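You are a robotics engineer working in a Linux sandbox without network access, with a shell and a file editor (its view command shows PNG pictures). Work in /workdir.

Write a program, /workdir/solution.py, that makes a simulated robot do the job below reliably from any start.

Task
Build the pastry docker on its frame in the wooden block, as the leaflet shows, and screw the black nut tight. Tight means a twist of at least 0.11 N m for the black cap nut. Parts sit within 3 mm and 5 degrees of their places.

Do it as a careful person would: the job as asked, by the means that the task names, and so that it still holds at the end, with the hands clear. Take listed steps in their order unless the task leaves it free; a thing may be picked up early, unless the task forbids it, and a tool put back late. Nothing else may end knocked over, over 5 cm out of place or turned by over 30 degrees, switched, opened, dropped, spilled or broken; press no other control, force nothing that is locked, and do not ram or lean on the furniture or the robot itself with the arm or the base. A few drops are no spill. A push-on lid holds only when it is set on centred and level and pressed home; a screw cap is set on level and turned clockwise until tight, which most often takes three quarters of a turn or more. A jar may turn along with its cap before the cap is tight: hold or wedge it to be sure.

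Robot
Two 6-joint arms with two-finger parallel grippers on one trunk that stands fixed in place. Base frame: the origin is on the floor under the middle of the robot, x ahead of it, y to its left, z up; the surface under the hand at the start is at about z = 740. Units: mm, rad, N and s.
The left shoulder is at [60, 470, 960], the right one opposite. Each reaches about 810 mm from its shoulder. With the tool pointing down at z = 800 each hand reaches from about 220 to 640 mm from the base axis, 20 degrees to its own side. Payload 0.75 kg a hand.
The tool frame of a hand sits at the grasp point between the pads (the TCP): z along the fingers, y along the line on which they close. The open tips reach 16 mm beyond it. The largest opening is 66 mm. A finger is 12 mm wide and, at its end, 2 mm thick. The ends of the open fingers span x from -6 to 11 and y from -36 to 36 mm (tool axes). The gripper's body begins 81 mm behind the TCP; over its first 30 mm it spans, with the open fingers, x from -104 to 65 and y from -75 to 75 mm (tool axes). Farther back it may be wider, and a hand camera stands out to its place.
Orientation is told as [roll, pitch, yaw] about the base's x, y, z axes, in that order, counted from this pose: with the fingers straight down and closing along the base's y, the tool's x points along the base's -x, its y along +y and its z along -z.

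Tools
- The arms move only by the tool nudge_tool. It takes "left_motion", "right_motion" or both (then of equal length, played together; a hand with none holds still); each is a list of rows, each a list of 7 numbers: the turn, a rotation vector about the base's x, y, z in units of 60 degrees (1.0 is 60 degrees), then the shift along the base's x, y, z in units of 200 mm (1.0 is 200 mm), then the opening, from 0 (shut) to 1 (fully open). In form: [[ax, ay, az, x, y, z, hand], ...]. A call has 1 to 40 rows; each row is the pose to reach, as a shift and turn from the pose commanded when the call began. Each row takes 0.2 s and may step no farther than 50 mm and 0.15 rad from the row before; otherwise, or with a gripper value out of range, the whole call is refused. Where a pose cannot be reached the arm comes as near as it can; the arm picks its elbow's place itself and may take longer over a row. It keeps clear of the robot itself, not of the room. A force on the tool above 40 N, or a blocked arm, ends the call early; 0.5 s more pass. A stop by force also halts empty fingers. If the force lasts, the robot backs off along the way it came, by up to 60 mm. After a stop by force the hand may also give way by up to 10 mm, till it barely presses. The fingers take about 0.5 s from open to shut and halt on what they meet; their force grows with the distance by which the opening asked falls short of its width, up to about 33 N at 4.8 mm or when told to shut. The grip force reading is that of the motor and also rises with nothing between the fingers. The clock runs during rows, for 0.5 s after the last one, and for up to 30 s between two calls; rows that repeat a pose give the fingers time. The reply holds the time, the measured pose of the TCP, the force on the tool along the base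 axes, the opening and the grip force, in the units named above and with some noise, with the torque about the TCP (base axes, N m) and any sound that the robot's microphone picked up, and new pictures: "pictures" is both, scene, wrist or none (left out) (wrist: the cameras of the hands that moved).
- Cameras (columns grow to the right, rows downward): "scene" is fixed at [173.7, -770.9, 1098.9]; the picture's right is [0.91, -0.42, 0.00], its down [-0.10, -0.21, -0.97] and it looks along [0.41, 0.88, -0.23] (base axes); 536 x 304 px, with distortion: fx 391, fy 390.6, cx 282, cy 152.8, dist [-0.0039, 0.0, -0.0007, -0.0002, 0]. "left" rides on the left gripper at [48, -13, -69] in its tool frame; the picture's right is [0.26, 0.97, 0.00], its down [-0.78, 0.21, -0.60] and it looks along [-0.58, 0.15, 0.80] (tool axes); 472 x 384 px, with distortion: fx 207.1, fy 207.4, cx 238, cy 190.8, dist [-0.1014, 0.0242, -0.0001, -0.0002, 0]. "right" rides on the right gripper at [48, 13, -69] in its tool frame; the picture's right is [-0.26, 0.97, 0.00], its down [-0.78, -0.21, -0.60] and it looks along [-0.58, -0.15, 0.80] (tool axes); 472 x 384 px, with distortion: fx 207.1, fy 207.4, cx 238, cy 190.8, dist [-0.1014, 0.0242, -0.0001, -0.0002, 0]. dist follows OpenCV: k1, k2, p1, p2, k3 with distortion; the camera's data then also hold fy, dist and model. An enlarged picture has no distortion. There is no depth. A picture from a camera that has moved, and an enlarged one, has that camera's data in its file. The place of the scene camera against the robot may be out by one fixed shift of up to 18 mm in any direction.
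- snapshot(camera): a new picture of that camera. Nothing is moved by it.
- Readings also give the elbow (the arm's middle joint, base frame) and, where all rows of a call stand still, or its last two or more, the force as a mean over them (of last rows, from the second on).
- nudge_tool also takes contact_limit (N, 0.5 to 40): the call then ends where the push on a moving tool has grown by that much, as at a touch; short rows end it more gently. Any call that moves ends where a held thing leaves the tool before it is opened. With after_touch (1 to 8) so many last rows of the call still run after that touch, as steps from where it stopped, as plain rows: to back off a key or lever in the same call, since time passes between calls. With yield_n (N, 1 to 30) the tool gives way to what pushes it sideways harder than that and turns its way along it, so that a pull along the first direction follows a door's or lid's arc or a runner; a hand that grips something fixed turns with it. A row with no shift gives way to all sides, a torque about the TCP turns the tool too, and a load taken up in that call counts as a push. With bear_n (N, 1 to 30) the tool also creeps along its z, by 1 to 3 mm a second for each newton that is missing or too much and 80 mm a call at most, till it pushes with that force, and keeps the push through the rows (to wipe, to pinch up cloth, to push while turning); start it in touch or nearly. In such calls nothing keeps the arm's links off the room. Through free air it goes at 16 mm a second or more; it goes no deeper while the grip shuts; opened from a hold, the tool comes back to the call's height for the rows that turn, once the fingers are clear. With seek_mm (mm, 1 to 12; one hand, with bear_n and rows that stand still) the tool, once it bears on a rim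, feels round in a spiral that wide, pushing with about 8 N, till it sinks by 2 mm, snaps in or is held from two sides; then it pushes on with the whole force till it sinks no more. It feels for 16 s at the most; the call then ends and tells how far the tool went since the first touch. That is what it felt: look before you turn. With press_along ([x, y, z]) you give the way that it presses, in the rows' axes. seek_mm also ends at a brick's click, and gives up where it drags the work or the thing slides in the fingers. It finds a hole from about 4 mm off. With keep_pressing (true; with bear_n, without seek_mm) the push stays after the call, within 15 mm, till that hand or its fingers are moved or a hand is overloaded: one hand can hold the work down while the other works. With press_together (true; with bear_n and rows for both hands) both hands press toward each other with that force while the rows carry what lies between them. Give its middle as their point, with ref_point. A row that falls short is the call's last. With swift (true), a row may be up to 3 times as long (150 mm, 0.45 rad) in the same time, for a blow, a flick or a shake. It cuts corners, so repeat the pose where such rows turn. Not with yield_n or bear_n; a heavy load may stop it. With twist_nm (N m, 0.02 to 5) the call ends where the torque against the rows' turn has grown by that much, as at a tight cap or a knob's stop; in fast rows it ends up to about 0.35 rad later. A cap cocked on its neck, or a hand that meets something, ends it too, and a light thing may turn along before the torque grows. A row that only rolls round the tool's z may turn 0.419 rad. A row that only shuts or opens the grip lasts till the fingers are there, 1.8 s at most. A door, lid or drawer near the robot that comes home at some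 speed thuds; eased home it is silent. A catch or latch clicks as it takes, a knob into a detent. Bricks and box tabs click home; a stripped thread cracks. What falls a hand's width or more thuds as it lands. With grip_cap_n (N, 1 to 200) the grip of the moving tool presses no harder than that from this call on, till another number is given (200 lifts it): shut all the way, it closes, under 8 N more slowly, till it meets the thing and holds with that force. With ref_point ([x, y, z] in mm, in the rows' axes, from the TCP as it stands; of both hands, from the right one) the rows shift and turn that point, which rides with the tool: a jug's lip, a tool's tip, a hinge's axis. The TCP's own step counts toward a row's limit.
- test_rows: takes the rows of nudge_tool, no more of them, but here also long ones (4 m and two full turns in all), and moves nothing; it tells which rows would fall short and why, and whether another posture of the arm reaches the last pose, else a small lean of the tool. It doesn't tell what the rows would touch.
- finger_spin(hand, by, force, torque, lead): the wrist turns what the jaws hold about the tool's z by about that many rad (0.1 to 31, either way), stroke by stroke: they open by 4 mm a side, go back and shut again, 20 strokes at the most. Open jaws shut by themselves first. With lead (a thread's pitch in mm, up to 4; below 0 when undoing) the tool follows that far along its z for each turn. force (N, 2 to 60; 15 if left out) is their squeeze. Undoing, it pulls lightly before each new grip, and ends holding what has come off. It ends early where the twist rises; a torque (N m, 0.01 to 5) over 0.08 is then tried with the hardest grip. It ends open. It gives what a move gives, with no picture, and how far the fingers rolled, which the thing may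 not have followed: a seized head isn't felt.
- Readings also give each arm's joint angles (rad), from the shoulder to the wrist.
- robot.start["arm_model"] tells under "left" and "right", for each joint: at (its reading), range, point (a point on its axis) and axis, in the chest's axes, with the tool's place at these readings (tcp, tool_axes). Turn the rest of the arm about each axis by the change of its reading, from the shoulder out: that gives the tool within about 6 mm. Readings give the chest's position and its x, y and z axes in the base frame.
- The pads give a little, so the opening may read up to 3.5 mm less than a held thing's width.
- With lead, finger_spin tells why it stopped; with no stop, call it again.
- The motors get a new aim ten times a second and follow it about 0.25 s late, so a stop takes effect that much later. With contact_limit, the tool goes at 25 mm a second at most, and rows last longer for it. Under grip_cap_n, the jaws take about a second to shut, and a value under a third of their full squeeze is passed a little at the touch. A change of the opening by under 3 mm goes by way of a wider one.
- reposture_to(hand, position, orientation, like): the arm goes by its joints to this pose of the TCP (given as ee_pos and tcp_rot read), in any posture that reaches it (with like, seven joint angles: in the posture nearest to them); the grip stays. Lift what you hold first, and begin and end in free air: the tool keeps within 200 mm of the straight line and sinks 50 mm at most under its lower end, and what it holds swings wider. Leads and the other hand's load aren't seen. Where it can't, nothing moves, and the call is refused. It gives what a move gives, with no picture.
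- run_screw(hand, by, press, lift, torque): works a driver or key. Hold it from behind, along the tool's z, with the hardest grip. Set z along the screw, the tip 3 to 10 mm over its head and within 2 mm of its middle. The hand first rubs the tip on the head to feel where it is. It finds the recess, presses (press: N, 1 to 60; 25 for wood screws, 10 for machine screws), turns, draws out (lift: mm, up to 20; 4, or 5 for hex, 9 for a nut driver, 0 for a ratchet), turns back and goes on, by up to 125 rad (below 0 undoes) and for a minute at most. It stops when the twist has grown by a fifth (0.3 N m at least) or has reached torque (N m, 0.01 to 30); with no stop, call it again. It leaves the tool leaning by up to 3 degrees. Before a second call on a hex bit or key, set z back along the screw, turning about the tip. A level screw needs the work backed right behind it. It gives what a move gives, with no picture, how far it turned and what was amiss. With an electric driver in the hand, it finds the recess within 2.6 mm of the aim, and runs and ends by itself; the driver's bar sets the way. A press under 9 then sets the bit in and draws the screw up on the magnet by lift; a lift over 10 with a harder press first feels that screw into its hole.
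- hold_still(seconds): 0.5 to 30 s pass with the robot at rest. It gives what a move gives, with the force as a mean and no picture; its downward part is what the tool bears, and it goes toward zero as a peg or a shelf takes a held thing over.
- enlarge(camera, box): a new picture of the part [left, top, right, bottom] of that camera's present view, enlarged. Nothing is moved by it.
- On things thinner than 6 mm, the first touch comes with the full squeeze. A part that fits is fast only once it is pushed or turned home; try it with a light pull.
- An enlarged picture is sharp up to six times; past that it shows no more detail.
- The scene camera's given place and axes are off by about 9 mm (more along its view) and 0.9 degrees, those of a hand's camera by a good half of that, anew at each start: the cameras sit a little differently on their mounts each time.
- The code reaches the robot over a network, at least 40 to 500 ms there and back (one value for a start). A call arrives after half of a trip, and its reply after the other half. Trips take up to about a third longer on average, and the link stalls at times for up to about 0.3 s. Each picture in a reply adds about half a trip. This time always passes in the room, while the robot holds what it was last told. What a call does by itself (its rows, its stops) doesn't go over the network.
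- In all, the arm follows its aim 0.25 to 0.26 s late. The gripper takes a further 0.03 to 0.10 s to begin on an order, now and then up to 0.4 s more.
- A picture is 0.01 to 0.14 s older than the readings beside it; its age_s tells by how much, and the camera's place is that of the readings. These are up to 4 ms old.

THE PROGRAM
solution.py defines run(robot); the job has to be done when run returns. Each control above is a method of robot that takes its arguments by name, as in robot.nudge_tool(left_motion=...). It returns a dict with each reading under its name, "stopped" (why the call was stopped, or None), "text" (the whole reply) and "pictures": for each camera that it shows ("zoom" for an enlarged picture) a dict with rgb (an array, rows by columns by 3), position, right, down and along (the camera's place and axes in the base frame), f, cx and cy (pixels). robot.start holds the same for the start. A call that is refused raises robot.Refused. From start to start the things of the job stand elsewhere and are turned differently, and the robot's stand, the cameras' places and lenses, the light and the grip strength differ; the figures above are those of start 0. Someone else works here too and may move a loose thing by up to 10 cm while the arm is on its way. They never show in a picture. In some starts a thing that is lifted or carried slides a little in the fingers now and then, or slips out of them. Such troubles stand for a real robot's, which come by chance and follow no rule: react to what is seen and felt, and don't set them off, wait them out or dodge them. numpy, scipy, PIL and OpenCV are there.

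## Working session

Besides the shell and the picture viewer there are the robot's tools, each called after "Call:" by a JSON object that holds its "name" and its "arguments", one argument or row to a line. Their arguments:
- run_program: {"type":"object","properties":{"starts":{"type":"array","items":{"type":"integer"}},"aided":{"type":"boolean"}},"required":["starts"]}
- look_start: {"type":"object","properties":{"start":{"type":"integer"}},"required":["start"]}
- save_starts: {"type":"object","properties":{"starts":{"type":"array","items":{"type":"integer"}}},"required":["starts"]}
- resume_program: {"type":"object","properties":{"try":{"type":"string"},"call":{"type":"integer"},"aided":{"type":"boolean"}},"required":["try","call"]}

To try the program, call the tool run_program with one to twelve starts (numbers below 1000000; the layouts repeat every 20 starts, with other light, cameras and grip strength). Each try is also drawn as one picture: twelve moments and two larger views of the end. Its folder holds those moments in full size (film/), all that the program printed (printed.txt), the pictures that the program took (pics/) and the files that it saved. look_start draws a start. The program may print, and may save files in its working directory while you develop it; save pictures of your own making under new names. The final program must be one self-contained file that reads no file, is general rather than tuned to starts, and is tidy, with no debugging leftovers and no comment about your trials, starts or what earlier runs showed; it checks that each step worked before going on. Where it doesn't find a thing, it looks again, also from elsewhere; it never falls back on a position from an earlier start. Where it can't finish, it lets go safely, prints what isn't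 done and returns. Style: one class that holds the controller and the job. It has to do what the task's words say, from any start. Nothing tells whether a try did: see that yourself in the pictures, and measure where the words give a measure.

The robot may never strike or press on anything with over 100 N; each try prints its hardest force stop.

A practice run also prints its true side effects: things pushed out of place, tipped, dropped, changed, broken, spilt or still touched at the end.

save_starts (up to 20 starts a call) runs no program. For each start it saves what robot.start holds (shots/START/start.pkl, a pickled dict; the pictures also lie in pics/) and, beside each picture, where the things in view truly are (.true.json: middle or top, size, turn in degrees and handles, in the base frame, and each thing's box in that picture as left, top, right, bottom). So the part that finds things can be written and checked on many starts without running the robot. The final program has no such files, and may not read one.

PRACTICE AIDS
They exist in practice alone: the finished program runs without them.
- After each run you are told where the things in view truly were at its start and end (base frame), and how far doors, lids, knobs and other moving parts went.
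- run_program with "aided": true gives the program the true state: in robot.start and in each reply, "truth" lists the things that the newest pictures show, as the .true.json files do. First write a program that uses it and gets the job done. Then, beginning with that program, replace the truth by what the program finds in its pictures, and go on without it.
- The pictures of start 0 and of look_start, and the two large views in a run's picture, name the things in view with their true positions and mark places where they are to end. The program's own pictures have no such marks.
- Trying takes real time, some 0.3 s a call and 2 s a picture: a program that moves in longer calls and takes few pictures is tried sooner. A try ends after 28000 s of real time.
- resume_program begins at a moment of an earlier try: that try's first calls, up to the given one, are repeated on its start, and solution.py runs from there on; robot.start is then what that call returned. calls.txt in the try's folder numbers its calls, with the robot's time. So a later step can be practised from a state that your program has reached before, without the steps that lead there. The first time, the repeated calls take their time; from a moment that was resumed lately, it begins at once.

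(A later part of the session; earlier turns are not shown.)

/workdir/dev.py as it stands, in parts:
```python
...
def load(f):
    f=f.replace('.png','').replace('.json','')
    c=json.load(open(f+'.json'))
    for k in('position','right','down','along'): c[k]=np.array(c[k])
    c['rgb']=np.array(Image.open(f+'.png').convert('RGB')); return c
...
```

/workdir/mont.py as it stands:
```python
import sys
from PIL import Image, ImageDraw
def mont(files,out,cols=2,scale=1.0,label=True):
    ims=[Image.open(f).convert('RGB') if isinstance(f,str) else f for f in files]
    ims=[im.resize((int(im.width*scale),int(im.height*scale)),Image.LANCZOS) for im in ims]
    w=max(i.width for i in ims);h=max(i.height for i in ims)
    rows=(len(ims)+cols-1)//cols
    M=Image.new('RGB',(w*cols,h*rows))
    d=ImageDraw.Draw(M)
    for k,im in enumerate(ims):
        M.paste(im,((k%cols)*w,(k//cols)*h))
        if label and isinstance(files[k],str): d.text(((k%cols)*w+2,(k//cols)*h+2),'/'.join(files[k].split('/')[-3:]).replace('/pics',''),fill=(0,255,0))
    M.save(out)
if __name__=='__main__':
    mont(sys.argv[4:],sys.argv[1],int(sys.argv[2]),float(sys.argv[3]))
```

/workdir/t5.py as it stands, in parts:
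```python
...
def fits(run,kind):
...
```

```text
[436 834s] settle [0.29 1.42 0.3 ] [0.52 0.03 0.21]
[437 835s] nut from tip [-2.55  0.26 -8.54]
[438 839s] twist [-0.02, -0.11, 0.05] [-3.5, 2.9, 0.3]
[441 844s] seen nut [525.47  61.   857.41] axis [-4.84 -0.19] score 0.65
[441 844s]    TRUE black cap nut [537.0, 64.0, 864.0] tilt 0 yaw 32.0
[442 847s] nut from tip [-0.83 -0.21 -9.79]
[443 851s] twist [-0.04, -0.01, 0.08] [-4.3, 2.3, 1.2]
[446 856s] seen nut [512.68  57.2  863.22] axis [3.46 2.34] score 0.68
[446 856s]    TRUE black cap nut [538.0, 65.0, 864.0] tilt 1 yaw -68.0
[448 859s] seen nut [525.26  60.59 858.24] axis [-0.33  0.16] score 0.66
[448 859s]    TRUE black cap nut [538.0, 65.0, 864.0] tilt 1 yaw -68.0
[449 861s] settle [-0.85  1.62  0.97] [ 0.24 -0.05 -0.15]
[450 862s] nut from tip [-1.04 -0.62 -8.95]
  [451] STOPPED nudge_tool stopped in row 4 (left hand): the torque grew by the amount asked; the commanded pose is now the measured one
  [451] nudge_tool: stopped in row 4 (left hand): the torque grew by the amount asked; the commanded pose is now the measured one
[455 868s] seen nut [519.    62.55 859.95] axis [2.64 0.65] score 0.53
[455 868s]    TRUE black cap nut [537.0, 65.0, 864.0] tilt 1 yaw -89.0
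[457 870s] seen nut [522.82  62.03 858.43] axis [ 0.17 -1.17] score 0.64
[457 870s]    TRUE black cap nut [537.0, 65.0, 864.0] tilt 1 yaw -89.0
[458 872s] settle [ 0.19 -0.8  -1.08] [-0.19  0.11 -0.53]
[459 874s] nut from tip [-3.47  0.82 -8.76]
[460 875s] twist [0.06, 0.01, 0.2] [3.7, -4.0, -1.4]
[461 877s] twist [0.07, -0.04, 0.25] [3.2, -4.1, -1.1]
[462 879s] twist [0.03, 0.06, 0.28] [3.6, -4.1, -1.8]
The nut bears a twist of 0.20 N m.
[465 882s] seen nut [523.71  61.66 857.63] axis [ 0.42 -0.47] score 0.7
[465 882s]    TRUE black cap nut [537.0, 65.0, 864.0] tilt 0 yaw -94.0
[465 882s] === LEVEL 8
The docker is built and its nut is tight.

start 14: the program ran to its end; ended at 1099 s after 586 calls; force stops 0; side effects: none; picture: runs/018_start14/film.png
truly, at the start (base frame, mm): spiked wheel middle [508.0, 210.0, 754.0], turned -90.0 degrees; red spacer middle [626.0, -200.0, 754.0], turned -90.0 degrees; spiked wheel middle [511.0, -210.0, 754.0], turned -78.0 degrees; red spacer middle [621.0, 205.0, 754.0], turned -90.0 degrees; spiked wheel middle [616.0, 292.0, 754.0], turned -70.0 degrees; red spacer middle [506.0, -298.0, 754.0], turned -90.0 degrees; spiked wheel middle [616.0, -290.0, 754.0], turned -83.0 degrees; black cap nut middle [511.0, 298.0, 757.0], turned -90.0 degrees; docker frame middle [536.0, -13.0, 817.0], turned -90.0 degrees; yellow cutting board middle [566.0, 250.0, 744.0], turned -90.0 degrees; yellow cutting board middle [566.0, -250.0, 744.0], turned -90.0 degrees; wooden assembly block middle [536.0, 0.0, 783.0], turned -90.0 degrees
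truly, at the end (base frame, mm): spiked wheel middle [548.0, 61.0, 789.0], turned -123.0 degrees; red spacer middle [549.0, 61.0, 839.0], turned -62.0 degrees; spiked wheel middle [550.0, 61.0, 849.0], turned -66.0 degrees; red spacer middle [548.0, 61.0, 799.0], turned -130.0 degrees; spiked wheel middle [549.0, 61.0, 809.0], turned -125.0 degrees; red spacer middle [549.0, 61.0, 819.0], turned -62.0 degrees; spiked wheel middle [549.0, 61.0, 829.0], turned -32.0 degrees; black cap nut middle [550.0, 61.0, 864.0], turned -100.0 degrees; yellow cutting board middle [566.0, -250.0, 744.0], turned -90.0 degrees; yellow cutting board middle [566.0, 250.0, 744.0], turned -90.0 degrees; docker frame middle [542.0, -17.0, 817.0], turned -95.0 degrees; wooden assembly block middle [543.0, -3.0, 783.0], turned -95.0 degrees
8, 0.9, 5.8]
[544 1024s] twist [-0.04, -0.02, -0.01] [-2.5, 2.4, 4.5]
[545 1026s] twist [0.03, -0.01, -0.01] [-1.6, 2.2, 4.3]
[548 1031s] seen nut [554.33  71.98 857.6 ] axis [-4.17  0.76] score 0.71
[548 1031s]    TRUE black cap nut [544.0, 62.0, 864.0] tilt 0 yaw -95.0
[549 1033s] settle [-0.29  0.15 -1.2 ] [ 0.15  0.41 -0.12]
[550 1035s] nut from tip [ 7.29 -2.31 -9.6 ]
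  [551] STOPPED nudge_tool stopped in row 3 (left hand): the torque grew by the amount asked; the commanded pose is now the measured one
  [551] nudge_tool: stopped in row 3 (left hand): the torque grew by the amount asked; the commanded pose is now the measured one
[555 1041s] seen nut [547.55  73.7  861.04] axis [ 2.86 -2.43] score 0.66
[555 1041s]    TRUE black cap nut [545.0, 62.0, 864.0] tilt 1 yaw -98.0
[556 1043s] settle [ 0.97 -1.21 -1.55] [ 0.2   0.53 -0.29]
[557 1044s] nut from tip [ 0.51 -0.59 -6.16]
[558 1046s] twist [0.01, -0.02, 0.06] [-5.6, 5.3, 5.9]
[559 1048s] twist [0.07, 0.07, 0.06] [-1.5, 1.4, 8.6]
[560 1050s] twist [0.02, 0.05, 0.07] [-4.2, 1.7, 7.0]
[561 1052s] twist [-0.02, -0.06, 0.04] [-4.8, 3.8, 5.8]
[562 1054s] twist [0.08, 0.1, 0.0] [-1.5, 2.4, 8.6]
[563 1056s] twist [0.01, -0.03, 0.03] [-5.7, 3.9, 4.7]
[564 1058s] twist [0.04, 0.08, 0.0] [-2.1, 2.2, 6.9]
[565 1060s] twist [0.06, 0.03, 0.02] [-4.4, 3.6, 3.0]
[566 1061s] twist [0.03, 0.06, 0.03] [-3.1, 1.9, 2.0]
[567 1063s] twist [0.06, 0.05, 0.01] [-3.8, 4.0, 4.1]
[570 1068s] seen nut [553.64  71.61 857.72] axis [-3.89  0.87] score 0.71
[570 1068s]    TRUE black cap nut [544.0, 62.0, 864.0] tilt 1 yaw -97.0
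[571 1070s] settle [ 1.26 -0.46 -1.64] [-0.13  0.08 -0.46]
[572 1072s] nut from tip [ 6.6  -2.68 -9.49]
  [573] STOPPED nudge_tool stopped in row 16 (left hand): the held thing left the tool; the commanded pose is now the measured one
  [573] nudge_tool: stopped in row 16 (left hand): the held thing left the tool; the commanded pose is now the measured one
[577 1083s] seen nut [543.33  72.54 864.22] axis [7.08 1.34] score 0.69
[577 1083s]    TRUE black cap nut [549.0, 61.0, 864.0] tilt 1 yaw -99.0
[579 1085s] seen nut [553.36  71.69 860.45] axis [ 3.72 -0.09] score 0.64
[579 1085s]    TRUE black cap nut [549.0, 61.0, 864.0] tilt 1 yaw -99.0
[580 1087s] settle [0.15 0.4  0.  ] [ 0.36  0.36 -0.14]
[581 1088s] nut from tip [ 6.32 -2.6  -6.75]
[582 1090s] twist [0.09, 0.0, 0.28] [2.8, -3.6, -3.5]
[583 1092s] twist [0.04, 0.03, 0.28] [3.1, -3.1, -3.3]
Not done: the nut jams before it is home. Still to fit: nut.

start 15: the program ran to its end; ended at 1125 s after 550 calls; force stops 0; side effects: none; picture: runs/018_start15/film.png
truly, at the start (base frame, mm): spiked wheel middle [510.0, 215.0, 754.0], turned -96.0 degrees; red spacer middle [626.0, -200.0, 754.0], turned -90.0 degrees; spiked wheel middle [511.0, -210.0, 754.0], turned -78.0 degrees; red spacer middle [622.0, 198.0, 754.0], turned -96.0 degrees; spiked wheel middle [625.0, 285.0, 754.0], turned -76.0 degrees; red spacer middle [506.0, -298.0, 754.0], turned -90.0 degrees; spiked wheel middle [616.0, -290.0, 754.0], turned -83.0 degrees; black cap nut middle [521.0, 302.0, 757.0], turned -96.0 degrees; docker frame middle [536.0, -13.0, 817.0], turned -90.0 degrees; wooden assembly block middle [536.0, 0.0, 783.0], turned -90.0 degrees; yellow cutting board middle [566.0, -250.0, 744.0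], turned -90.0 degrees; yellow cutting board middle [571.0, 249.0, 744.0], turned -96.0 degrees
truly, at the end (base frame, mm): spiked wheel middle [544.0, 62.0, 789.0], turned -123.0 degrees; red spacer middle [544.0, 63.0, 839.0], turned -64.0 degrees; spiked wheel middle [544.0, 63.0, 829.0], turned -64.0 degrees; red spacer middle [544.0, 63.0, 799.0], turned -134.0 degrees; spiked wheel middle [544.0, 63.0, 809.0], turned -124.0 degrees; red spacer middle [544.0, 63.0, 819.0], turned -64.0 degrees; spiked wheel middle [544.0, 63.0, 849.0], turned -34.0 degrees; black cap nut middle [544.0, 63.0, 864.0], turned -105.0 degrees; yellow cutting board middle [566.0, -250.0, 744.0], turned -90.0 degrees; yellow cutting board middle [573.0, 250.0, 744.0], turned -96.0 degrees; docker frame middle [540.0, -16.0, 817.0], turned -94.0 degrees; wooden assembly block middle [540.0, -3.0, 783.0], turned -93.0 degrees
7] [1.5, -1.6, 0.0]
[459 931s] twist [-0.01, 0.01, 0.21] [4.1, -4.9, -0.2]
[460 933s] twist [0.06, 0.05, 0.21] [2.8, -1.6, -0.3]
[461 935s] twist [-0.07, 0.12, 0.27] [-3.9, 3.4, 0.5]
[462 937s] twist [-0.01, 0.04, 0.25] [5.0, -3.2, 0.5]
[463 939s] twist [0.0, 0.04, 0.23] [4.7, -4.7, 0.2]
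[464 941s] twist [-0.02, 0.12, 0.09] [-2.8, 4.7, -1.1]
[465 943s] twist [-0.05, 0.02, 0.01] [-6.1, 5.2, 1.4]
[466 945s] twist [-0.03, -0.02, 0.15] [-1.7, 0.6, -0.3]
[469 950s] seen nut [545.83  56.48 856.85] axis [-1.3   1.71] score 0.71
[469 950s]    TRUE black cap nut [547.0, 62.0, 864.0] tilt 1 yaw -106.0
[470 952s] settle [-0.75  0.26  0.47] [ 0.06 -0.11 -0.07]
[471 953s] nut from tip [11.34 -2.79 -9.67]
  [472] STOPPED nudge_tool stopped in row 3 (left hand): the torque grew by the amount asked; the commanded pose is now the measured one
  [472] nudge_tool: stopped in row 3 (left hand): the torque grew by the amount asked; the commanded pose is now the measured one
[476 959s] seen nut [543.99  57.12 856.39] axis [ 0.03 -0.19] score 0.7
[476 959s]    TRUE black cap nut [544.0, 63.0, 864.0] tilt 0 yaw -105.0
[477 962s] nut from tip [  9.5   -2.15 -10.13]
[478 964s] twist [0.0, -0.06, 0.1] [2.0, -2.5, -0.2]
[479 965s] twist [0.11, 0.04, 0.08] [2.3, -3.2, -0.3]
[480 967s] twist [-0.04, 0.01, 0.22] [1.7, -2.7, 0.0]
[481 969s] twist [0.0, 0.02, 0.27] [4.7, -4.5, -1.0]
[482 971s] twist [0.04, -0.1, 0.28] [2.5, -2.2, 0.2]
The nut bears a twist of 0.20 N m.
[485 974s] seen nut [543.42  58.27 857.2 ] axis [ 0.54 -0.71] score 0.68
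[485 974s]    TRUE black cap nut [544.0, 63.0, 864.0] tilt 0 yaw -105.0
[487 977s] seen nut [543.43  58.07 857.25] axis [ 0.67 -0.95] score 0.72
[487 977s]    TRUE black cap nut [544.0, 63.0, 864.0] tilt 0 yaw -105.0
[489 981s] seen nut [543.97  58.35 857.2 ] axis [-0.59 -1.92] score 0.72
[489 981s]    TRUE black cap nut [544.0, 63.0, 864.0] tilt 0 yaw -105.0
[492 987s] scan []
[494 992s] scan []
[496 996s] scan []
[498 1000s] scan []
[500 1004s] scan []
[502 1009s] scan []
[504 1013s] scan []
[507 1021s] scan []
[509 1025s] scan []
[511 1030s] scan []
[513 1033s] scan []
[515 1038s] scan []
[517 1042s] scan []
[519 1047s] scan []
[522 1056s] scan []
[524 1060s] scan []
[526 1065s] scan []
[528 1070s] scan []
[530 1074s] scan []
[532 1079s] scan []
[534 1084s] scan []
[537 1092s] scan []
[539 1097s] scan []
[541 1102s] scan []
[543 1106s] scan []
[545 1111s] scan []
[547 1116s] scan []
[549 1121s] scan []
Not done: no nut was found. Still to fit: nut.

start 16: the program ran to its end; ended at 856 s after 425 calls; force stops 0; side effects: none; picture: runs/018_start16/film.png
truly, at the start (base frame, mm): spiked wheel middle [508.0, 210.0, 754.0], turned -90.0 degrees; red spacer middle [635.0, -203.0, 754.0], turned -94.0 degrees; spiked wheel middle [520.0, -205.0, 754.0], turned -82.0 degrees; red spacer middle [621.0, 205.0, 754.0], turned -90.0 degrees; spiked wheel middle [616.0, 292.0, 754.0], turned -70.0 degrees; red spacer middle [509.0, -292.0, 754.0], turned -94.0 degrees; spiked wheel middle [619.0, -292.0, 754.0], turned -87.0 degrees; black cap nut middle [511.0, 298.0, 757.0], turned -90.0 degrees; docker frame middle [536.0, -13.0, 817.0], turned -90.0 degrees; wooden assembly block middle [536.0, 0.0, 783.0], turned -90.0 degrees;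 yellow cutting board middle [566.0, 250.0, 744.0], turned -90.0 degrees; yellow cutting board middle [572.0, -248.0, 744.0], turned -94.0 degrees
truly, at the end (base frame, mm): spiked wheel middle [540.0, 61.0, 789.0], turned -121.0 degrees; red spacer middle [540.0, 60.0, 839.0], turned -38.0 degrees; spiked wheel middle [540.0, 60.0, 829.0], turned -61.0 degrees; red spacer middle [540.0, 60.0, 799.0], turned -128.0 degrees; spiked wheel middle [540.0, 60.0, 809.0], turned -121.0 degrees; red spacer middle [540.0, 60.0, 819.0], turned -61.0 degrees; spiked wheel middle [539.0, 60.0, 849.0], turned -30.0 degrees; black cap nut middle [540.0, 60.0, 864.0], turned -96.0 degrees; yellow cutting board middle [565.0, 248.0, 744.0], turned -90.0 degrees; yellow cutting board middle [572.0, -249.0, 744.0], turned -94.0 degrees; docker frame middle [536.0, -18.0, 817.0], turned -92.0 degrees; wooden assembly block middle [537.0, -5.0, 783.0], turned -92.0 degrees
[-5.4, 3.4, 1.3]
[382 762s] seen nut [542.93  63.59 859.35] axis [-3.93  2.15] score 0.7
[382 762s]    TRUE black cap nut [540.0, 61.0, 865.0] tilt 0 yaw 65.0
[383 764s] nut from tip [ 1.05 -5.28 -7.7 ]
[384 769s] twist [0.03, 0.16, 0.11] [-5.9, 3.3, 1.6]
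[387 774s] seen nut [543.24  64.07 858.67] axis [-4.62  0.76] score 0.67
[387 774s]    TRUE black cap nut [540.0, 61.0, 865.0] tilt 0 yaw -36.0
[388 777s] nut from tip [ 1.36 -4.81 -8.38]
[389 782s] twist [0.01, -0.09, 0.08] [-3.9, 2.5, -0.6]
[392 787s] seen nut [541.39  63.37 859.13] axis [-3.46  1.81] score 0.72
[392 787s]    TRUE black cap nut [539.0, 61.0, 865.0] tilt 0 yaw -134.0
[393 790s] nut from tip [-0.49 -5.51 -7.92]
[394 794s] twist [-0.05, -0.01, 0.06] [-4.3, 2.7, -0.8]
[397 799s] seen nut [541.42  63.71 858.83] axis [-3.46  2.02] score 0.7
[397 799s]    TRUE black cap nut [539.0, 62.0, 864.0] tilt 0 yaw 126.0
[398 802s] nut from tip [-0.46 -5.17 -8.22]
[399 806s] twist [0.0, 0.02, 0.04] [-4.4, 2.3, 1.0]
[402 812s] seen nut [543.89  63.34 857.62] axis [-4.36 -0.06] score 0.63
[402 812s]    TRUE black cap nut [540.0, 60.0, 864.0] tilt 0 yaw 26.0
[403 814s] nut from tip [ 2.01 -5.54 -9.43]
[404 819s] twist [0.0, 0.22, 0.12] [-6.9, 5.0, 1.8]
[407 824s] seen nut [544.21  63.17 857.51] axis [-3.65  0.5 ] score 0.71
[407 824s]    TRUE black cap nut [541.0, 60.0, 864.0] tilt 1 yaw -74.0
[408 827s] nut from tip [ 2.33 -5.71 -9.53]
  [409] STOPPED nudge_tool stopped in row 4 (left hand): the torque grew by the amount asked; the commanded pose is now the measured one
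  [409] nudge_tool: stopped in row 4 (left hand): the torque grew by the amount asked; the commanded pose is now the measured one
[413 833s] seen nut [543.12  62.43 857.87] axis [-2.02  4.6 ] score 0.63
[413 833s]    TRUE black cap nut [540.0, 60.0, 864.0] tilt 1 yaw -86.0
[414 836s] settle [ 0.86 -0.2   5.33] [-0.23 -0.54  0.03]
[415 837s] settle [-0.7  -1.52  3.05] [-0.36  0.07 -0.  ]
[416 838s] settle [ 0.07  0.55 -0.62] [ 0.06 -0.21 -0.12]
[417 840s] nut from tip [ 1.24 -6.44 -9.17]
[418 842s] twist [0.03, -0.05, 0.25] [5.2, -4.0, -0.4]
[419 844s] twist [-0.08, -0.07, 0.27] [3.0, -2.0, 0.6]
[420 846s] twist [-0.06, -0.11, 0.21] [2.3, -2.4, 0.1]
[421 848s] twist [0.0, -0.1, 0.33] [3.1, -3.3, 0.0]
The nut bears a twist of 0.14 N m.
[424 850s] seen nut [541.4   64.25 857.75] axis [ 0.67 -0.67] score 0.75
[424 850s]    TRUE black cap nut [540.0, 60.0, 864.0] tilt 0 yaw -96.0
[424 850s] === LEVEL 8
The docker is built and its nut is tight.
```

```bash
cd /workdir; ls runs/018_start2 | grep -v "fit_\|raw_"; for r in runs/018_start*; do echo $r $(grep -o "^\[[0-9]* [0-9]*s\] === LEVEL" $r/printed.txt | cut -d' ' -f1 | tr -d '[' | tr '\n' ' ') "left-tool:" $(grep "STOPPED.*left the tool" $r/printed.txt | cut -d']' -f1 | tr -d ' [' | tr '\n' ' ') "other:" $(grep "STOPPED" $r/printed.txt | grep -v "left the tool\|torque" | cut -c1-100); done
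```

```text
calls.txt
film
film.png
log.pkl
pics
printed.txt
solution.py
state_064_level1.z
state_086_level2.z
state_118_level3.z
state_158_level4.z
state_197_level5.z
state_235_level6.z
state_274_level7.z
state_422_level8.z
runs/018_start11 65 87 110 174 213 264 303 465 left-tool: 122 other:
runs/018_start14 66 90 113 155 228 282 351 left-tool: 167 537 573 other:
runs/018_start15 65 89 112 151 193 233 273 left-tool: 402 415 other:
runs/018_start16 66 92 114 164 202 241 280 424 left-tool: other:
runs/018_start2 64 86 118 158 197 235 274 422 left-tool: 408 other:
runs/018_start3 66 89 112 154 192 230 269 437 left-tool: other:
runs/018_start4 64 88 110 151 191 229 270 429 left-tool: other:
runs/018_start5 65 92 115 155 223 267 353 511 left-tool: other:
runs/018_start6 65 87 109 152 191 231 269 441 left-tool: 420 other:
runs/018_start7 70 94 118 157 207 268 307 504 left-tool: 234 454 477 other:
runs/018_start8 64 87 110 149 189 228 267 423 left-tool: other:
runs/018_start9 65 87 109 147 186 225 270 417 left-tool: other:
```

```bash
cd /workdir && cat > t9.py <<'E'
from t5 import *
import sys
for run in sorted(glob.glob('runs/%s_start*'%sys.argv[1])):
    out=[]
    for f,v,t in fits(run,'nut'):
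        if t is None or t[0][2]<860 or t[0][2]>876: continue
        out.append((f['n'],f['score'],*(f['frame'][:3,3]-t[0]+[0,0,8])))
    out=np.array(out); med=np.median(out[:,2:],0); e=out[:,2:]-med
    bad=np.linalg.norm(e,axis=1)>3.5
    print(run,len(out),'bad',[(int(o[0]),round(float(o[1]),2),np.round(x).astype(int).tolist()) for o,x in zip(out[bad],e[bad])])
E
python t9.py 018
```

```text
runs/018_start11 29 bad [(344, 0.68, [-4, -1, 2]), (433, 0.61, [-15, -6, 8]), (446, 0.68, [-13, -5, 6]), (455, 0.53, [-6, 1, 2])]
runs/018_start14 30 bad [(530, 0.59, [-4, 0, 2]), (555, 0.66, [-8, 1, 4]), (577, 0.69, [-16, 1, 7]), (579, 0.64, [-6, 0, 3])]
runs/018_start15 34 bad [(387, 0.66, [-4, -2, 2]), (395, 0.65, [-5, -1, 3]), (400, 0.63, [-3, -1, 3]), (406, 0.69, [-3, 1, 2]), (448, 0.6, [-4, 0, 2])]
runs/018_start16 26 bad []
runs/018_start2 26 bad [(400, 0.62, [-6, -1, 3]), (406, 0.66, [-5, -1, 2]), (412, 0.69, [-5, 0, 2])]
runs/018_start3 35 bad [(366, 0.52, [-5, -2, 2]), (397, 0.54, [-4, -2, 2]), (405, 0.51, [-7, -3, 4]), (418, 0.57, [-12, -4, 5])]
runs/018_start4 26 bad [(420, 0.6, [-4, 1, 1])]
runs/018_start5 27 bad [(492, 0.62, [-14, -6, 8]), (501, 0.58, [-7, 1, 3])]
runs/018_start6 29 bad [(408, 0.59, [-4, 1, 2]), (425, 0.55, [-5, -1, 2]), (434, 0.57, [-5, 1, 2])]
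runs/018_start7 30 bad [(438, 0.65, [-4, -2, 2]), (451, 0.6, [-5, 2, 3]), (474, 0.62, [-5, 2, 2]), (497, 0.63, [-5, 2, 2])]
runs/018_start8 26 bad []
runs/018_start9 27 bad [(408, 0.56, [-6, 1, 2])]
```

```bash
cd /workdir && python mont.py v/a.png 4 0.75 runs/018_start11/fit_{433,446,455,441}_nut.jpg runs/018_start14/fit_{555,577,579}_nut.jpg runs/018_start15/fit_{387,395}_nut.jpg runs/018_start2/fit_{400,406}_nut.jpg runs/018_start7/fit_474_nut.jpg
```

```text
(no output)
```

View /workdir/v/a.png

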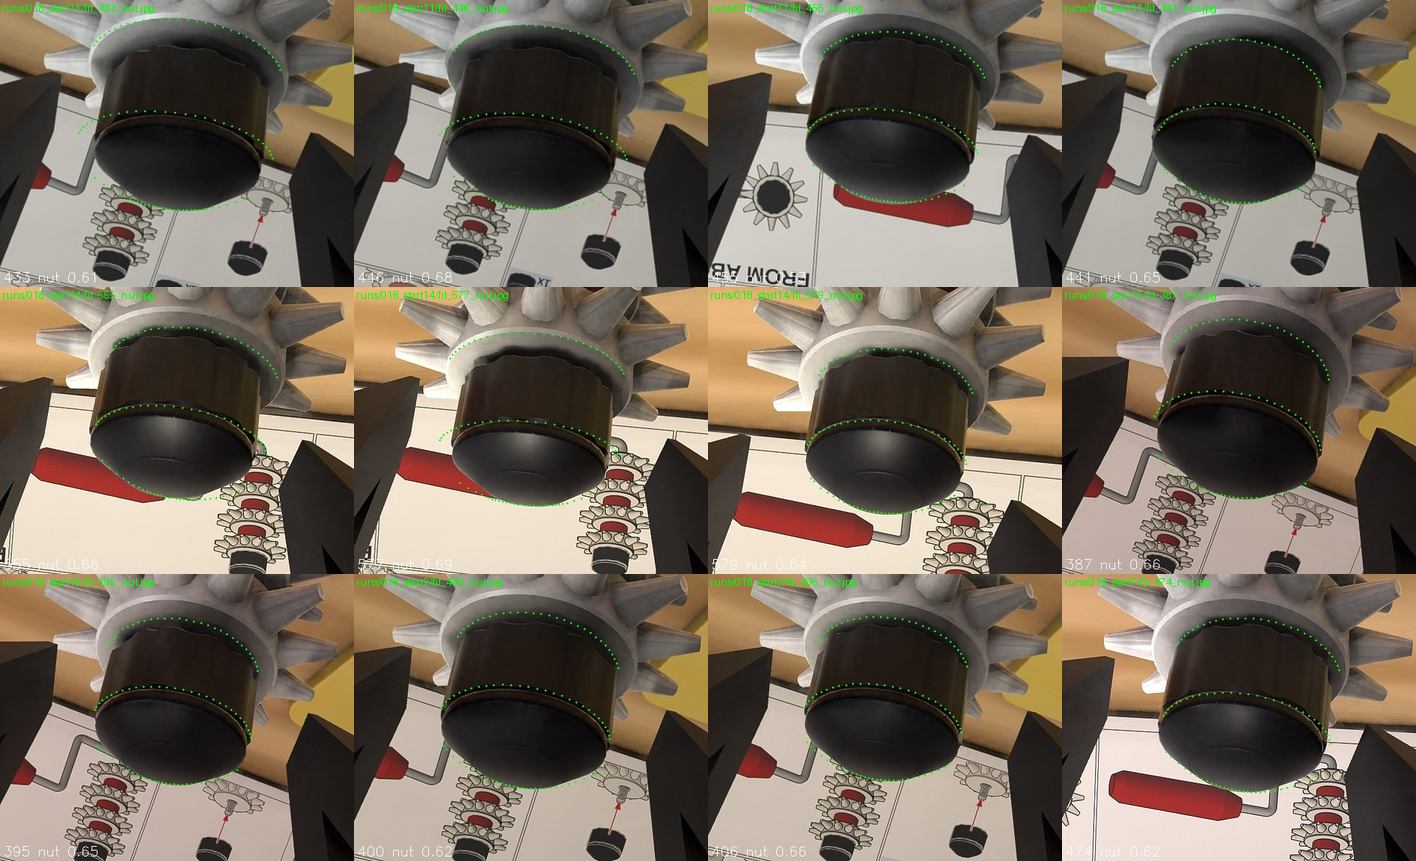

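```bash
cd /workdir && show(){ awk -v a=$2 -v b=$3 '{n=$1; gsub(/[\[\]]/,"",n); if(n+0>=a && n+0<=b) print}' runs/$1/printed.txt | grep -v "calibration\|settle\|nudge_tool:" | cut -c1-150; }; echo S11; show 018_start11 112 150; echo S14; show 018_start14 157 190;  echo S7; show 018_start7 225 245
```

```text
S11
[113 198s] scan [('wheel', [629.0, -289.0]), ('wheel', [519.0, -194.0]), ('spacer', [649.0, -196.0]), ('spacer', [514.0, -285.0])]
[114 198s] seen spacer [ 509.51 -287.03  750.73] axis [0.54 0.03] score 0.72
[114 198s]    TRUE red spacer [508.0, -287.0, 754.0] tilt 0 yaw -96.0
[117 203s] seen spacer [ 509.73 -287.15  751.  ] axis [ 0.29 -0.03] score 0.8
[117 203s]    TRUE red spacer [508.0, -287.0, 754.0] tilt 0 yaw -96.0
[121 208s] seen spacer [ 511.52 -290.26  774.44] axis [ 0.67 -0.66] score 0.76
[121 208s]    TRUE red spacer [510.0, -290.0, 778.0] tilt 1 yaw -95.0
[121 208s] held [3.71 0.05 1.59] axis [-0.41 -0.02 -0.91] width 17.9
  [122] STOPPED nudge_tool stopped in row 11 (right hand): the held thing left the tool; the commanded pose is now the measured one
[124 222s] set down [ 1.49 -2.56  1.22]
[129 234s] scan []
[132 243s] scan [('wheel', [623.0, -294.0]), ('spacer', [643.0, -200.0])]
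[133 243s] seen spacer [ 638.89 -201.92  751.33] axis [ 0.42 -0.02] score 0.77
[133 243s]    TRUE red spacer [638.0, -201.0, 754.0] tilt 0 yaw -96.0
[136 248s] seen spacer [ 638.62 -202.14  751.29] axis [0.29 0.02] score 0.63
[136 248s]    TRUE red spacer [638.0, -201.0, 754.0] tilt 0 yaw -96.0
[141 254s] seen spacer [ 638.38 -202.62  771.57] axis [1.19 0.26] score 0.8
[141 254s]    TRUE red spacer [638.0, -201.0, 774.0] tilt 1 yaw -96.0
[141 254s] held [ 3.84 -0.04  2.25] axis [-0.41 -0.   -0.91] width 18.0
[143 262s] set down [0.92 1.59 2.62]
[148 275s] scan [('spacer', [349.0, -1.0]), ('nut', [569.0, 68.0])]
[149 275s] seen spacer [352.37  -4.82 738.54] axis [ 0.18 -0.5 ] score 0.75
[149 275s]    TRUE red spacer [364.0, -2.0, 745.0] tilt 0 yaw -63.0
S14
[158 275s] scan [('wheel', [630.0, -304.0]), ('wheel', [522.0, -214.0]), ('spacer', [644.0, -205.0])]
[159 275s] seen wheel [ 517.33 -216.29  752.37] axis [0.01 0.05] score 0.66
[159 275s]    TRUE spiked wheel [511.0, -210.0, 754.0] tilt 0 yaw -78.0
[162 281s] seen wheel [ 517.01 -216.19  752.68] axis [-0.1  -0.01] score 0.74
[162 281s]    TRUE spiked wheel [511.0, -210.0, 754.0] tilt 0 yaw -78.0
[166 287s] seen wheel [ 517.16 -215.69  776.71] axis [-0.29  0.22] score 0.64
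[166 287s]    TRUE spiked wheel [511.0, -210.0, 778.0] tilt 0 yaw -78.0
[166 287s] held [ 4.33 -0.11  1.  ] axis [-0.4   0.01 -0.91] width 49.7
  [167] STOPPED nudge_tool stopped in row 11 (right hand): the held thing left the tool; the commanded pose is now the measured one
[169 300s] set down [ 5.23 -2.54  2.93]
[174 313s] scan []
[177 321s] scan [('wheel', [627.0, -296.0]), ('spacer', [640.0, -201.0])]
[178 321s] seen wheel [ 621.67 -298.01  752.93] axis [-0.04 -0.01] score 0.63
[178 321s]    TRUE spiked wheel [616.0, -290.0, 754.0] tilt 0 yaw -83.0
[181 327s] seen wheel [ 621.47 -298.01  752.96] axis [ 0.01 -0.22] score 0.72
[181 327s]    TRUE spiked wheel [616.0, -290.0, 754.0] tilt 0 yaw -83.0
[187 336s] seen wheel [ 619.38 -299.16  775.35] axis [ 0.42 -0.4 ] score 0.66
[187 336s]    TRUE spiked wheel [614.0, -291.0, 776.0] tilt 1 yaw -83.0
[187 336s] held [3.19 0.01 1.49] axis [-0.4  -0.01 -0.92] width 49.8
[189 345s] set down [1.74 2.68 3.27]
S7
[225 462s] scan [('spacer', [354.0, 1.0])]
[226 462s] seen spacer [354.79  -0.96 741.84] axis [ 0.05 -0.36] score 0.84
[226 462s]    TRUE red spacer [364.0, 2.0, 745.0] tilt 0 yaw -50.0
[229 469s] seen spacer [354.63  -0.99 741.97] axis [ 0.03 -0.19] score 0.76
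[229 469s]    TRUE red spacer [364.0, 2.0, 745.0] tilt 0 yaw -50.0
[233 475s] seen spacer [354.61   1.02 762.07] axis [ 0.34 -0.72] score 0.85
[233 475s]    TRUE red spacer [364.0, 4.0, 765.0] tilt 1 yaw -50.0
[233 475s] held [ 3.53 -0.33  2.52] axis [-0.4   0.   -0.92] width 18.0
  [234] STOPPED nudge_tool stopped in row 12 (left hand): the held thing left the tool; the commanded pose is now the measured one
[238 486s] scan [('nut', [508.0, 300.0])]
[240 491s] scan [('spacer', [397.0, 56.0])]
[242 495s] scan [('spacer', [397.0, 57.0])]
[243 495s] seen spacer [398.95  54.63 741.07] axis [ 0.26 -0.25] score 0.77
[243 495s]    TRUE red spacer [408.0, 58.0, 745.0] tilt 180 yaw 132.0
```

```bash
cd /workdir && show(){ awk -v a=$2 -v b=$3 '{n=$1; gsub(/[\[\]]/,"",n); if(n+0>=a && n+0<=b) print}' runs/$1/printed.txt | grep -v "calibration\|settle\|nudge_tool:" | cut -c1-150; }; python - <<'E'
import pickle,numpy as np
for r,n0 in(('11',122),('14',167),('7',234)):
    D=pickle.load(open('runs/018_start%s/log.pkl'%r,'rb'))
    for n,name,k,x in D['log']:
        if n0-1<=n<=n0+3: print(r,n,name,x.get('right_ee_pos'),x.get('right_grip_width'),x.get('left_ee_pos'),x.get('left_grip_width'))
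E
echo S11; show 018_start11 213 240 | grep -v "from tip"; echo S14; show 018_start14 228 282 | grep -v "from tip"; 
```

```text
11 121 enlarge None None None None
11 122 nudge_tool [437.1, -147.2, 903.0] 0.0 [356.2, 365.8, 947.7] 66.1
11 123 reposture_to [438.6, -149.4, 902.9] 0.0 [356.3, 365.7, 947.7] 66.1
11 124 nudge_tool [364.0, -5.3, 759.9] 0.0 [356.3, 365.7, 947.7] 66.1
11 125 nudge_tool [352.9, 4.1, 759.8] 34.7 [356.3, 365.7, 947.7] 66.1
14 166 enlarge None None None None
14 167 nudge_tool [440.2, -114.5, 909.0] 0.0 [336.8, 358.2, 947.9] 65.7
14 168 reposture_to [440.6, -116.6, 908.2] 0.0 [336.9, 358.2, 947.9] 65.7
14 169 nudge_tool [363.6, -6.2, 759.9] 0.0 [336.9, 358.2, 947.9] 65.7
14 170 nudge_tool [346.7, 6.9, 760.4] 65.4 [336.9, 358.2, 947.9] 65.7
7 233 enlarge None None None None
7 234 nudge_tool [350.9, -361.9, 949.6] 65.5 [514.0, 55.3, 906.5] 0.0
7 235 reposture_to [349.8, -362.3, 949.6] 65.5 [511.9, 54.4, 906.1] 0.0
7 236 nudge_tool [349.8, -362.3, 949.6] 65.5 [511.5, 54.7, 921.1] 66.0
7 237 nudge_tool [349.7, -362.3, 949.6] 65.5 [482.2, 272.2, 922.9] 66.0
S11
[213 388s] seen wheel [526.68  60.99 825.27] axis [ 1.27 -0.01] score 0.68
[213 388s]    TRUE spiked wheel [539.0, 64.0, 829.0] tilt 1 yaw -62.0
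[213 388s] === LEVEL 5
[216 396s] scan [('spacer', [496.0, -240.0])]
[217 396s] seen spacer [ 491.24 -242.73  750.75] axis [0.46 0.07] score 0.74
[217 396s]    TRUE red spacer [490.0, -243.0, 754.0] tilt 0 yaw -79.0
[220 401s] seen spacer [ 490.83 -242.9   750.96] axis [0.36 0.1 ] score 0.75
[220 401s]    TRUE red spacer [490.0, -243.0, 754.0] tilt 0 yaw -79.0
[225 408s] seen spacer [ 491.61 -243.82  775.84] axis [0.92 0.33] score 0.76
[225 408s]    TRUE red spacer [490.0, -243.0, 778.0] tilt 1 yaw -78.0
[225 408s] held [ 4.13 -0.03  1.73] axis [-0.42 -0.01 -0.91] width 17.8
[227 416s] set down [1.49 3.37 2.69]
[232 428s] scan [('spacer', [350.0, -1.0]), ('nut', [571.0, 68.0])]
[233 428s] seen spacer [352.85  -3.95 739.57] axis [ 0.12 -0.55] score 0.73
[233 428s]    TRUE red spacer [364.0, -1.0, 745.0] tilt 0 yaw -49.0
[236 433s] seen spacer [352.77  -3.63 740.19] axis [ 0.01 -0.45] score 0.83
[236 433s]    TRUE red spacer [364.0, -1.0, 745.0] tilt 0 yaw -49.0
S14
[228 410s] seen wheel [545.27  74.41 825.64] axis [-0.3  -0.03] score 0.66
[228 410s]    TRUE spiked wheel [536.0, 65.0, 829.0] tilt 0 yaw -29.0
[228 410s] === LEVEL 5
[231 419s] scan [('spacer', [638.0, -205.0])]
[232 419s] seen spacer [ 632.34 -207.81  752.84] axis [0.44 0.11] score 0.7
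[232 419s]    TRUE red spacer [626.0, -200.0, 754.0] tilt 0 yaw -90.0
[235 425s] seen spacer [ 632.26 -207.89  752.93] axis [0.3  0.03] score 0.84
[235 425s]    TRUE red spacer [626.0, -200.0, 754.0] tilt 0 yaw -90.0
[241 434s] scan [('spacer', [637.0, -205.0])]
[242 434s] seen spacer [ 631.05 -207.55  752.81] axis [0.39 0.13] score 0.72
[242 434s]    TRUE red spacer [625.0, -200.0, 754.0] tilt 0 yaw -84.0
[245 439s] seen spacer [ 631.08 -207.48  753.05] axis [0.27 0.09] score 0.84
[245 439s]    TRUE red spacer [625.0, -200.0, 754.0] tilt 0 yaw -84.0
[249 444s] seen spacer [ 630.33 -207.61  773.49] axis [0.37 0.21] score 0.8
[249 444s]    TRUE red spacer [624.0, -200.0, 775.0] tilt 0 yaw -84.0
[249 444s] held [ 3.69 -0.04  1.42] axis [-0.41  0.   -0.91] width 17.5
[251 453s] set down [0.68 2.3  2.08]
[256 465s] scan [('spacer', [363.0, 10.0])]
[257 465s] seen spacer [365.32   8.6  741.58] axis [ 0.25 -0.35] score 0.88
[257 465s]    TRUE red spacer [355.0, 4.0, 745.0] tilt 0 yaw -51.0
[260 471s] seen spacer [365.31   8.68 741.9 ] axis [ 0.13 -0.37] score 0.82
[260 471s]    TRUE red spacer [355.0, 4.0, 745.0] tilt 0 yaw -51.0
[265 477s] seen spacer [362.64  11.74 763.49] axis [ 0.64 -1.14] score 0.79
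[265 477s]    TRUE red spacer [352.0, 6.0, 767.0] tilt 1 yaw -51.0
[265 477s] held [3.01 0.57 2.44] axis [-0.4   0.   -0.92] width 17.6
[267 482s] seen tip [545.3   73.97 867.  ] axis [-0.96  0.21] score 0.8
[268 482s] seen spacer [542.99  74.85 907.65] axis [ 0.29 -0.41] score 0.79
[268 482s]    TRUE red spacer [533.0, 66.0, 911.0] tilt 0 yaw -54.0
[268 482s] held [3.02 0.58 2.48] axis [-0.4   0.   -0.92] width 17.6
[278 497s] seen spacer [546.84  72.49 857.59] axis [-0.57  0.3 ] score 0.76
[278 497s]    TRUE red spacer [537.0, 64.0, 861.0] tilt 1 yaw -53.0
[278 497s] held [3.   0.61 2.54] axis [-0.4   0.   -0.92] width 17.6
[282 503s] seen spacer [547.77  73.4  835.27] axis [ 1.19 -0.03] score 0.57
[282 503s]    TRUE red spacer [538.0, 64.0, 839.0] tilt 2 yaw -53.0
[282 503s] === LEVEL 6
```

```bash
cd /workdir && show(){ awk -v a=$2 -v b=$3 '{n=$1; gsub(/[\[\]]/,"",n); if(n+0>=a && n+0<=b) print}' runs/$1/printed.txt | grep -v "calibration\|settle\|nudge_tool:" | cut -c1-150; }; echo S5; show 018_start5 185 223; echo; show 018_start5 295 353
```

```text
S5
[186 339s] from tip [-0.39 -1.21  4.33]
[187 340s] from tip [ 0.46 -0.18  4.76]
[188 342s] from tip [ 1.28 -0.12 -0.43]
[189 344s] from tip [ 2.05 -0.45 -1.86]
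[191 345s] seen tip [528.99  38.83 863.35] axis [ 0.42 -0.57] score 0.79
[192 345s] seen wheel [530.21  36.71 903.82] axis [  5.51 -10.99] score 0.6
[192 345s]    TRUE spiked wheel [540.0, 62.0, 910.0] tilt 12 yaw -30.0
[192 345s] held [5.59 0.27 0.74] axis [-0.59 -0.01 -0.8 ] width 50.0
[194 353s] set down [ 2.06 -1.66  1.25]
[198 359s] scan [('wheel', [360.0, 4.0])]
[199 359s] seen wheel [364.91   0.13 738.33] axis [ 0.06 -0.01] score 0.66
[199 359s]    TRUE spiked wheel [376.0, 19.0, 745.0] tilt 0 yaw -25.0
[202 365s] seen wheel [365.09   0.65 738.11] axis [ 0.04 -0.04] score 0.67
[202 365s]    TRUE spiked wheel [376.0, 19.0, 745.0] tilt 0 yaw -25.0
[207 372s] seen wheel [363.74   0.66 761.04] axis [0.78 0.39] score 0.68
[207 372s]    TRUE spiked wheel [375.0, 19.0, 768.0] tilt 1 yaw -25.0
[207 372s] held [5.96 0.13 1.09] axis [-0.41  0.01 -0.91] width 49.6
[209 376s] seen tip [528.91  39.42 864.04] axis [ 0.01 -0.39] score 0.78
[210 376s] seen wheel [531.08  40.69 902.26] axis [-0.13 -0.1 ] score 0.61
[210 376s]    TRUE spiked wheel [540.0, 66.0, 908.0] tilt 0 yaw -30.0
[210 376s] held [5.94 0.13 1.18] axis [-0.41  0.01 -0.91] width 49.6
[212 382s] from tip [1.56 0.34 4.27]
[213 383s] from tip [-2.81  1.16  0.18]
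[214 385s] from tip [ 1.74 -1.62  4.43]
[215 386s] from tip [-0.89  0.1   3.47]
[216 388s] from tip [ 2.71 -0.04 -0.84]
[217 390s] from tip [ -1.95   1.28 -12.02]
[219 391s] seen wheel [529.12  38.49 853.45] axis [-0.17 -0.19] score 0.65
[219 391s]    TRUE spiked wheel [538.0, 64.0, 859.0] tilt 0 yaw -30.0
[219 391s] held [5.96 0.11 1.16] axis [-0.41  0.01 -0.91] width 49.6
[219 391s] from tip [  0.19  -0.03 -10.8 ]
[219 391s] from tip [  0.19  -0.03 -10.8 ]
[220 394s] from tip [  1.06   0.74 -39.72]
[223 398s] seen wheel [529.48  38.9  823.6 ] axis [ 1.01 -0.18] score 0.63
[223 398s]    TRUE spiked wheel [539.0, 65.0, 829.0] tilt 1 yaw -30.0
[223 398s] === LEVEL 5

[295 538s] seen tip [531.91  38.08 865.83] axis [ 1.2 -0.1] score 0.81
[296 538s] seen wheel [529.95  37.7  904.27] axis [ 0.51 -0.04] score 0.64
[296 538s]    TRUE spiked wheel [539.0, 64.0, 909.0] tilt 1 yaw -30.0
[296 538s] held [5.22 0.13 1.84] axis [-0.41  0.01 -0.91] width 50.0
[298 543s] from tip [ 0.49  0.95 -0.96]
[299 544s] from tip [-0.99  0.68  0.94]
[300 546s] from tip [-0.54  1.02  1.39]
[301 547s] from tip [-1.05 -0.24  1.2 ]
[302 548s] from tip [-0.57  0.11  1.45]
[303 550s] from tip [ 1.23 -0.3  -1.31]
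[304 552s] from tip [ 2.02 -0.65 -2.45]
[306 554s] seen tip [531.95  37.81 865.36] axis [ 1.51 -0.12] score 0.77
[307 554s] seen wheel [530.85  37.43 901.97] axis [ 4.77 -8.33] score 0.61
[307 554s]    TRUE spiked wheel [540.0, 63.0, 907.0] tilt 10 yaw -29.0
[307 554s] held [5.88 0.17 1.4 ] axis [-0.55  0.02 -0.83] width 50.0
[309 559s] from tip [ 0.04 -1.48  6.84]
[310 560s] from tip [ 0.06 -1.36  6.44]
[311 562s] from tip [ 0.42 -1.03  4.63]
[312 563s] from tip [-1.2  -0.    1.38]
[313 564s] from tip [ 0.   -0.13  4.59]
[314 566s] from tip [ 2.46 -2.04  0.31]
[315 568s] from tip [-0.6  -2.06 -0.03]
[317 570s] seen tip [527.89  37.71 864.63] axis [ 0.08 -0.51] score 0.79
[318 570s] seen wheel [532.79  37.05 904.41] axis [ 0.32 -0.42] score 0.53
[318 570s]    TRUE spiked wheel [543.0, 63.0, 909.0] tilt 0 yaw -30.0
[318 570s] held [5.98 0.14 1.28] axis [-0.56  0.01 -0.83] width 50.0
[320 575s] from tip [-0.58 -1.85  4.29]
[321 577s] from tip [-0.38 -0.08  2.71]
[322 578s] from tip [ 2.35 -1.36  1.16]
[323 580s] from tip [ 2.56 -2.    0.08]
[325 582s] seen tip [526.16  37.83 864.49] axis [-1.03 -0.6 ] score 0.82
[326 582s] seen wheel [525.32  37.55 903.92] axis [ 3.98 -7.68] score 0.55
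[326 582s]    TRUE spiked wheel [535.0, 63.0, 909.0] tilt 9 yaw -30.0
[326 582s] held [6.54 0.14 0.63] axis [-0.68  0.01 -0.74] width 50.0
[328 590s] set down [ 2.43 -4.23  3.24]
[332 596s] scan [('wheel', [360.0, 2.0])]
[333 596s] seen wheel [364.61  -1.55 738.93] axis [ 0.11 -0.03] score 0.61
[333 596s]    TRUE spiked wheel [375.0, 17.0, 745.0] tilt 0 yaw -24.0
[336 603s] seen wheel [364.67  -1.43 739.33] axis [ 0.02 -0.07] score 0.69
[336 603s]    TRUE spiked wheel [375.0, 17.0, 745.0] tilt 0 yaw -24.0
[341 610s] seen wheel [361.46  -0.84 762.34] axis [1.23 0.17] score 0.71
[341 610s]    TRUE spiked wheel [373.0, 18.0, 768.0] tilt 1 yaw -24.0
[341 610s] held [5.37 0.12 0.51] axis [-0.41  0.01 -0.91] width 49.8
[343 615s] seen tip [526.19  38.28 865.16] axis [-1.55 -0.41] score 0.84
[344 615s] seen wheel [527.87  38.27 907.23] axis [0.19 0.34] score 0.61
[344 615s]    TRUE spiked wheel [537.0, 64.0, 912.0] tilt 1 yaw -30.0
[344 615s] held [5.28 0.13 0.75] axis [-0.41  0.01 -0.91] width 49.8
[346 621s] from tip [-0.68 -0.33  2.95]
[347 622s] from tip [ 0.43  1.1  -4.3 ]
[349 624s] seen wheel [526.8   37.93 853.95] axis [-0.14  0.2 ] score 0.61
[349 624s]    TRUE spiked wheel [536.0, 63.0, 859.0] tilt 0 yaw -30.0
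[349 624s] held [5.35 0.1  0.66] axis [-0.41  0.01 -0.91] width 49.8
[349 624s] from tip [  0.41   0.46 -11.26]
[349 624s] from tip [  0.41   0.46 -11.26]
[350 627s] from tip [  0.38   0.86 -20.94]
[353 630s] seen wheel [526.7   37.87 843.95] axis [-1.19 -0.07] score 0.62
[353 630s]    TRUE spiked wheel [536.0, 64.0, 849.0] tilt 1 yaw -30.0
[353 630s] === LEVEL 7
```

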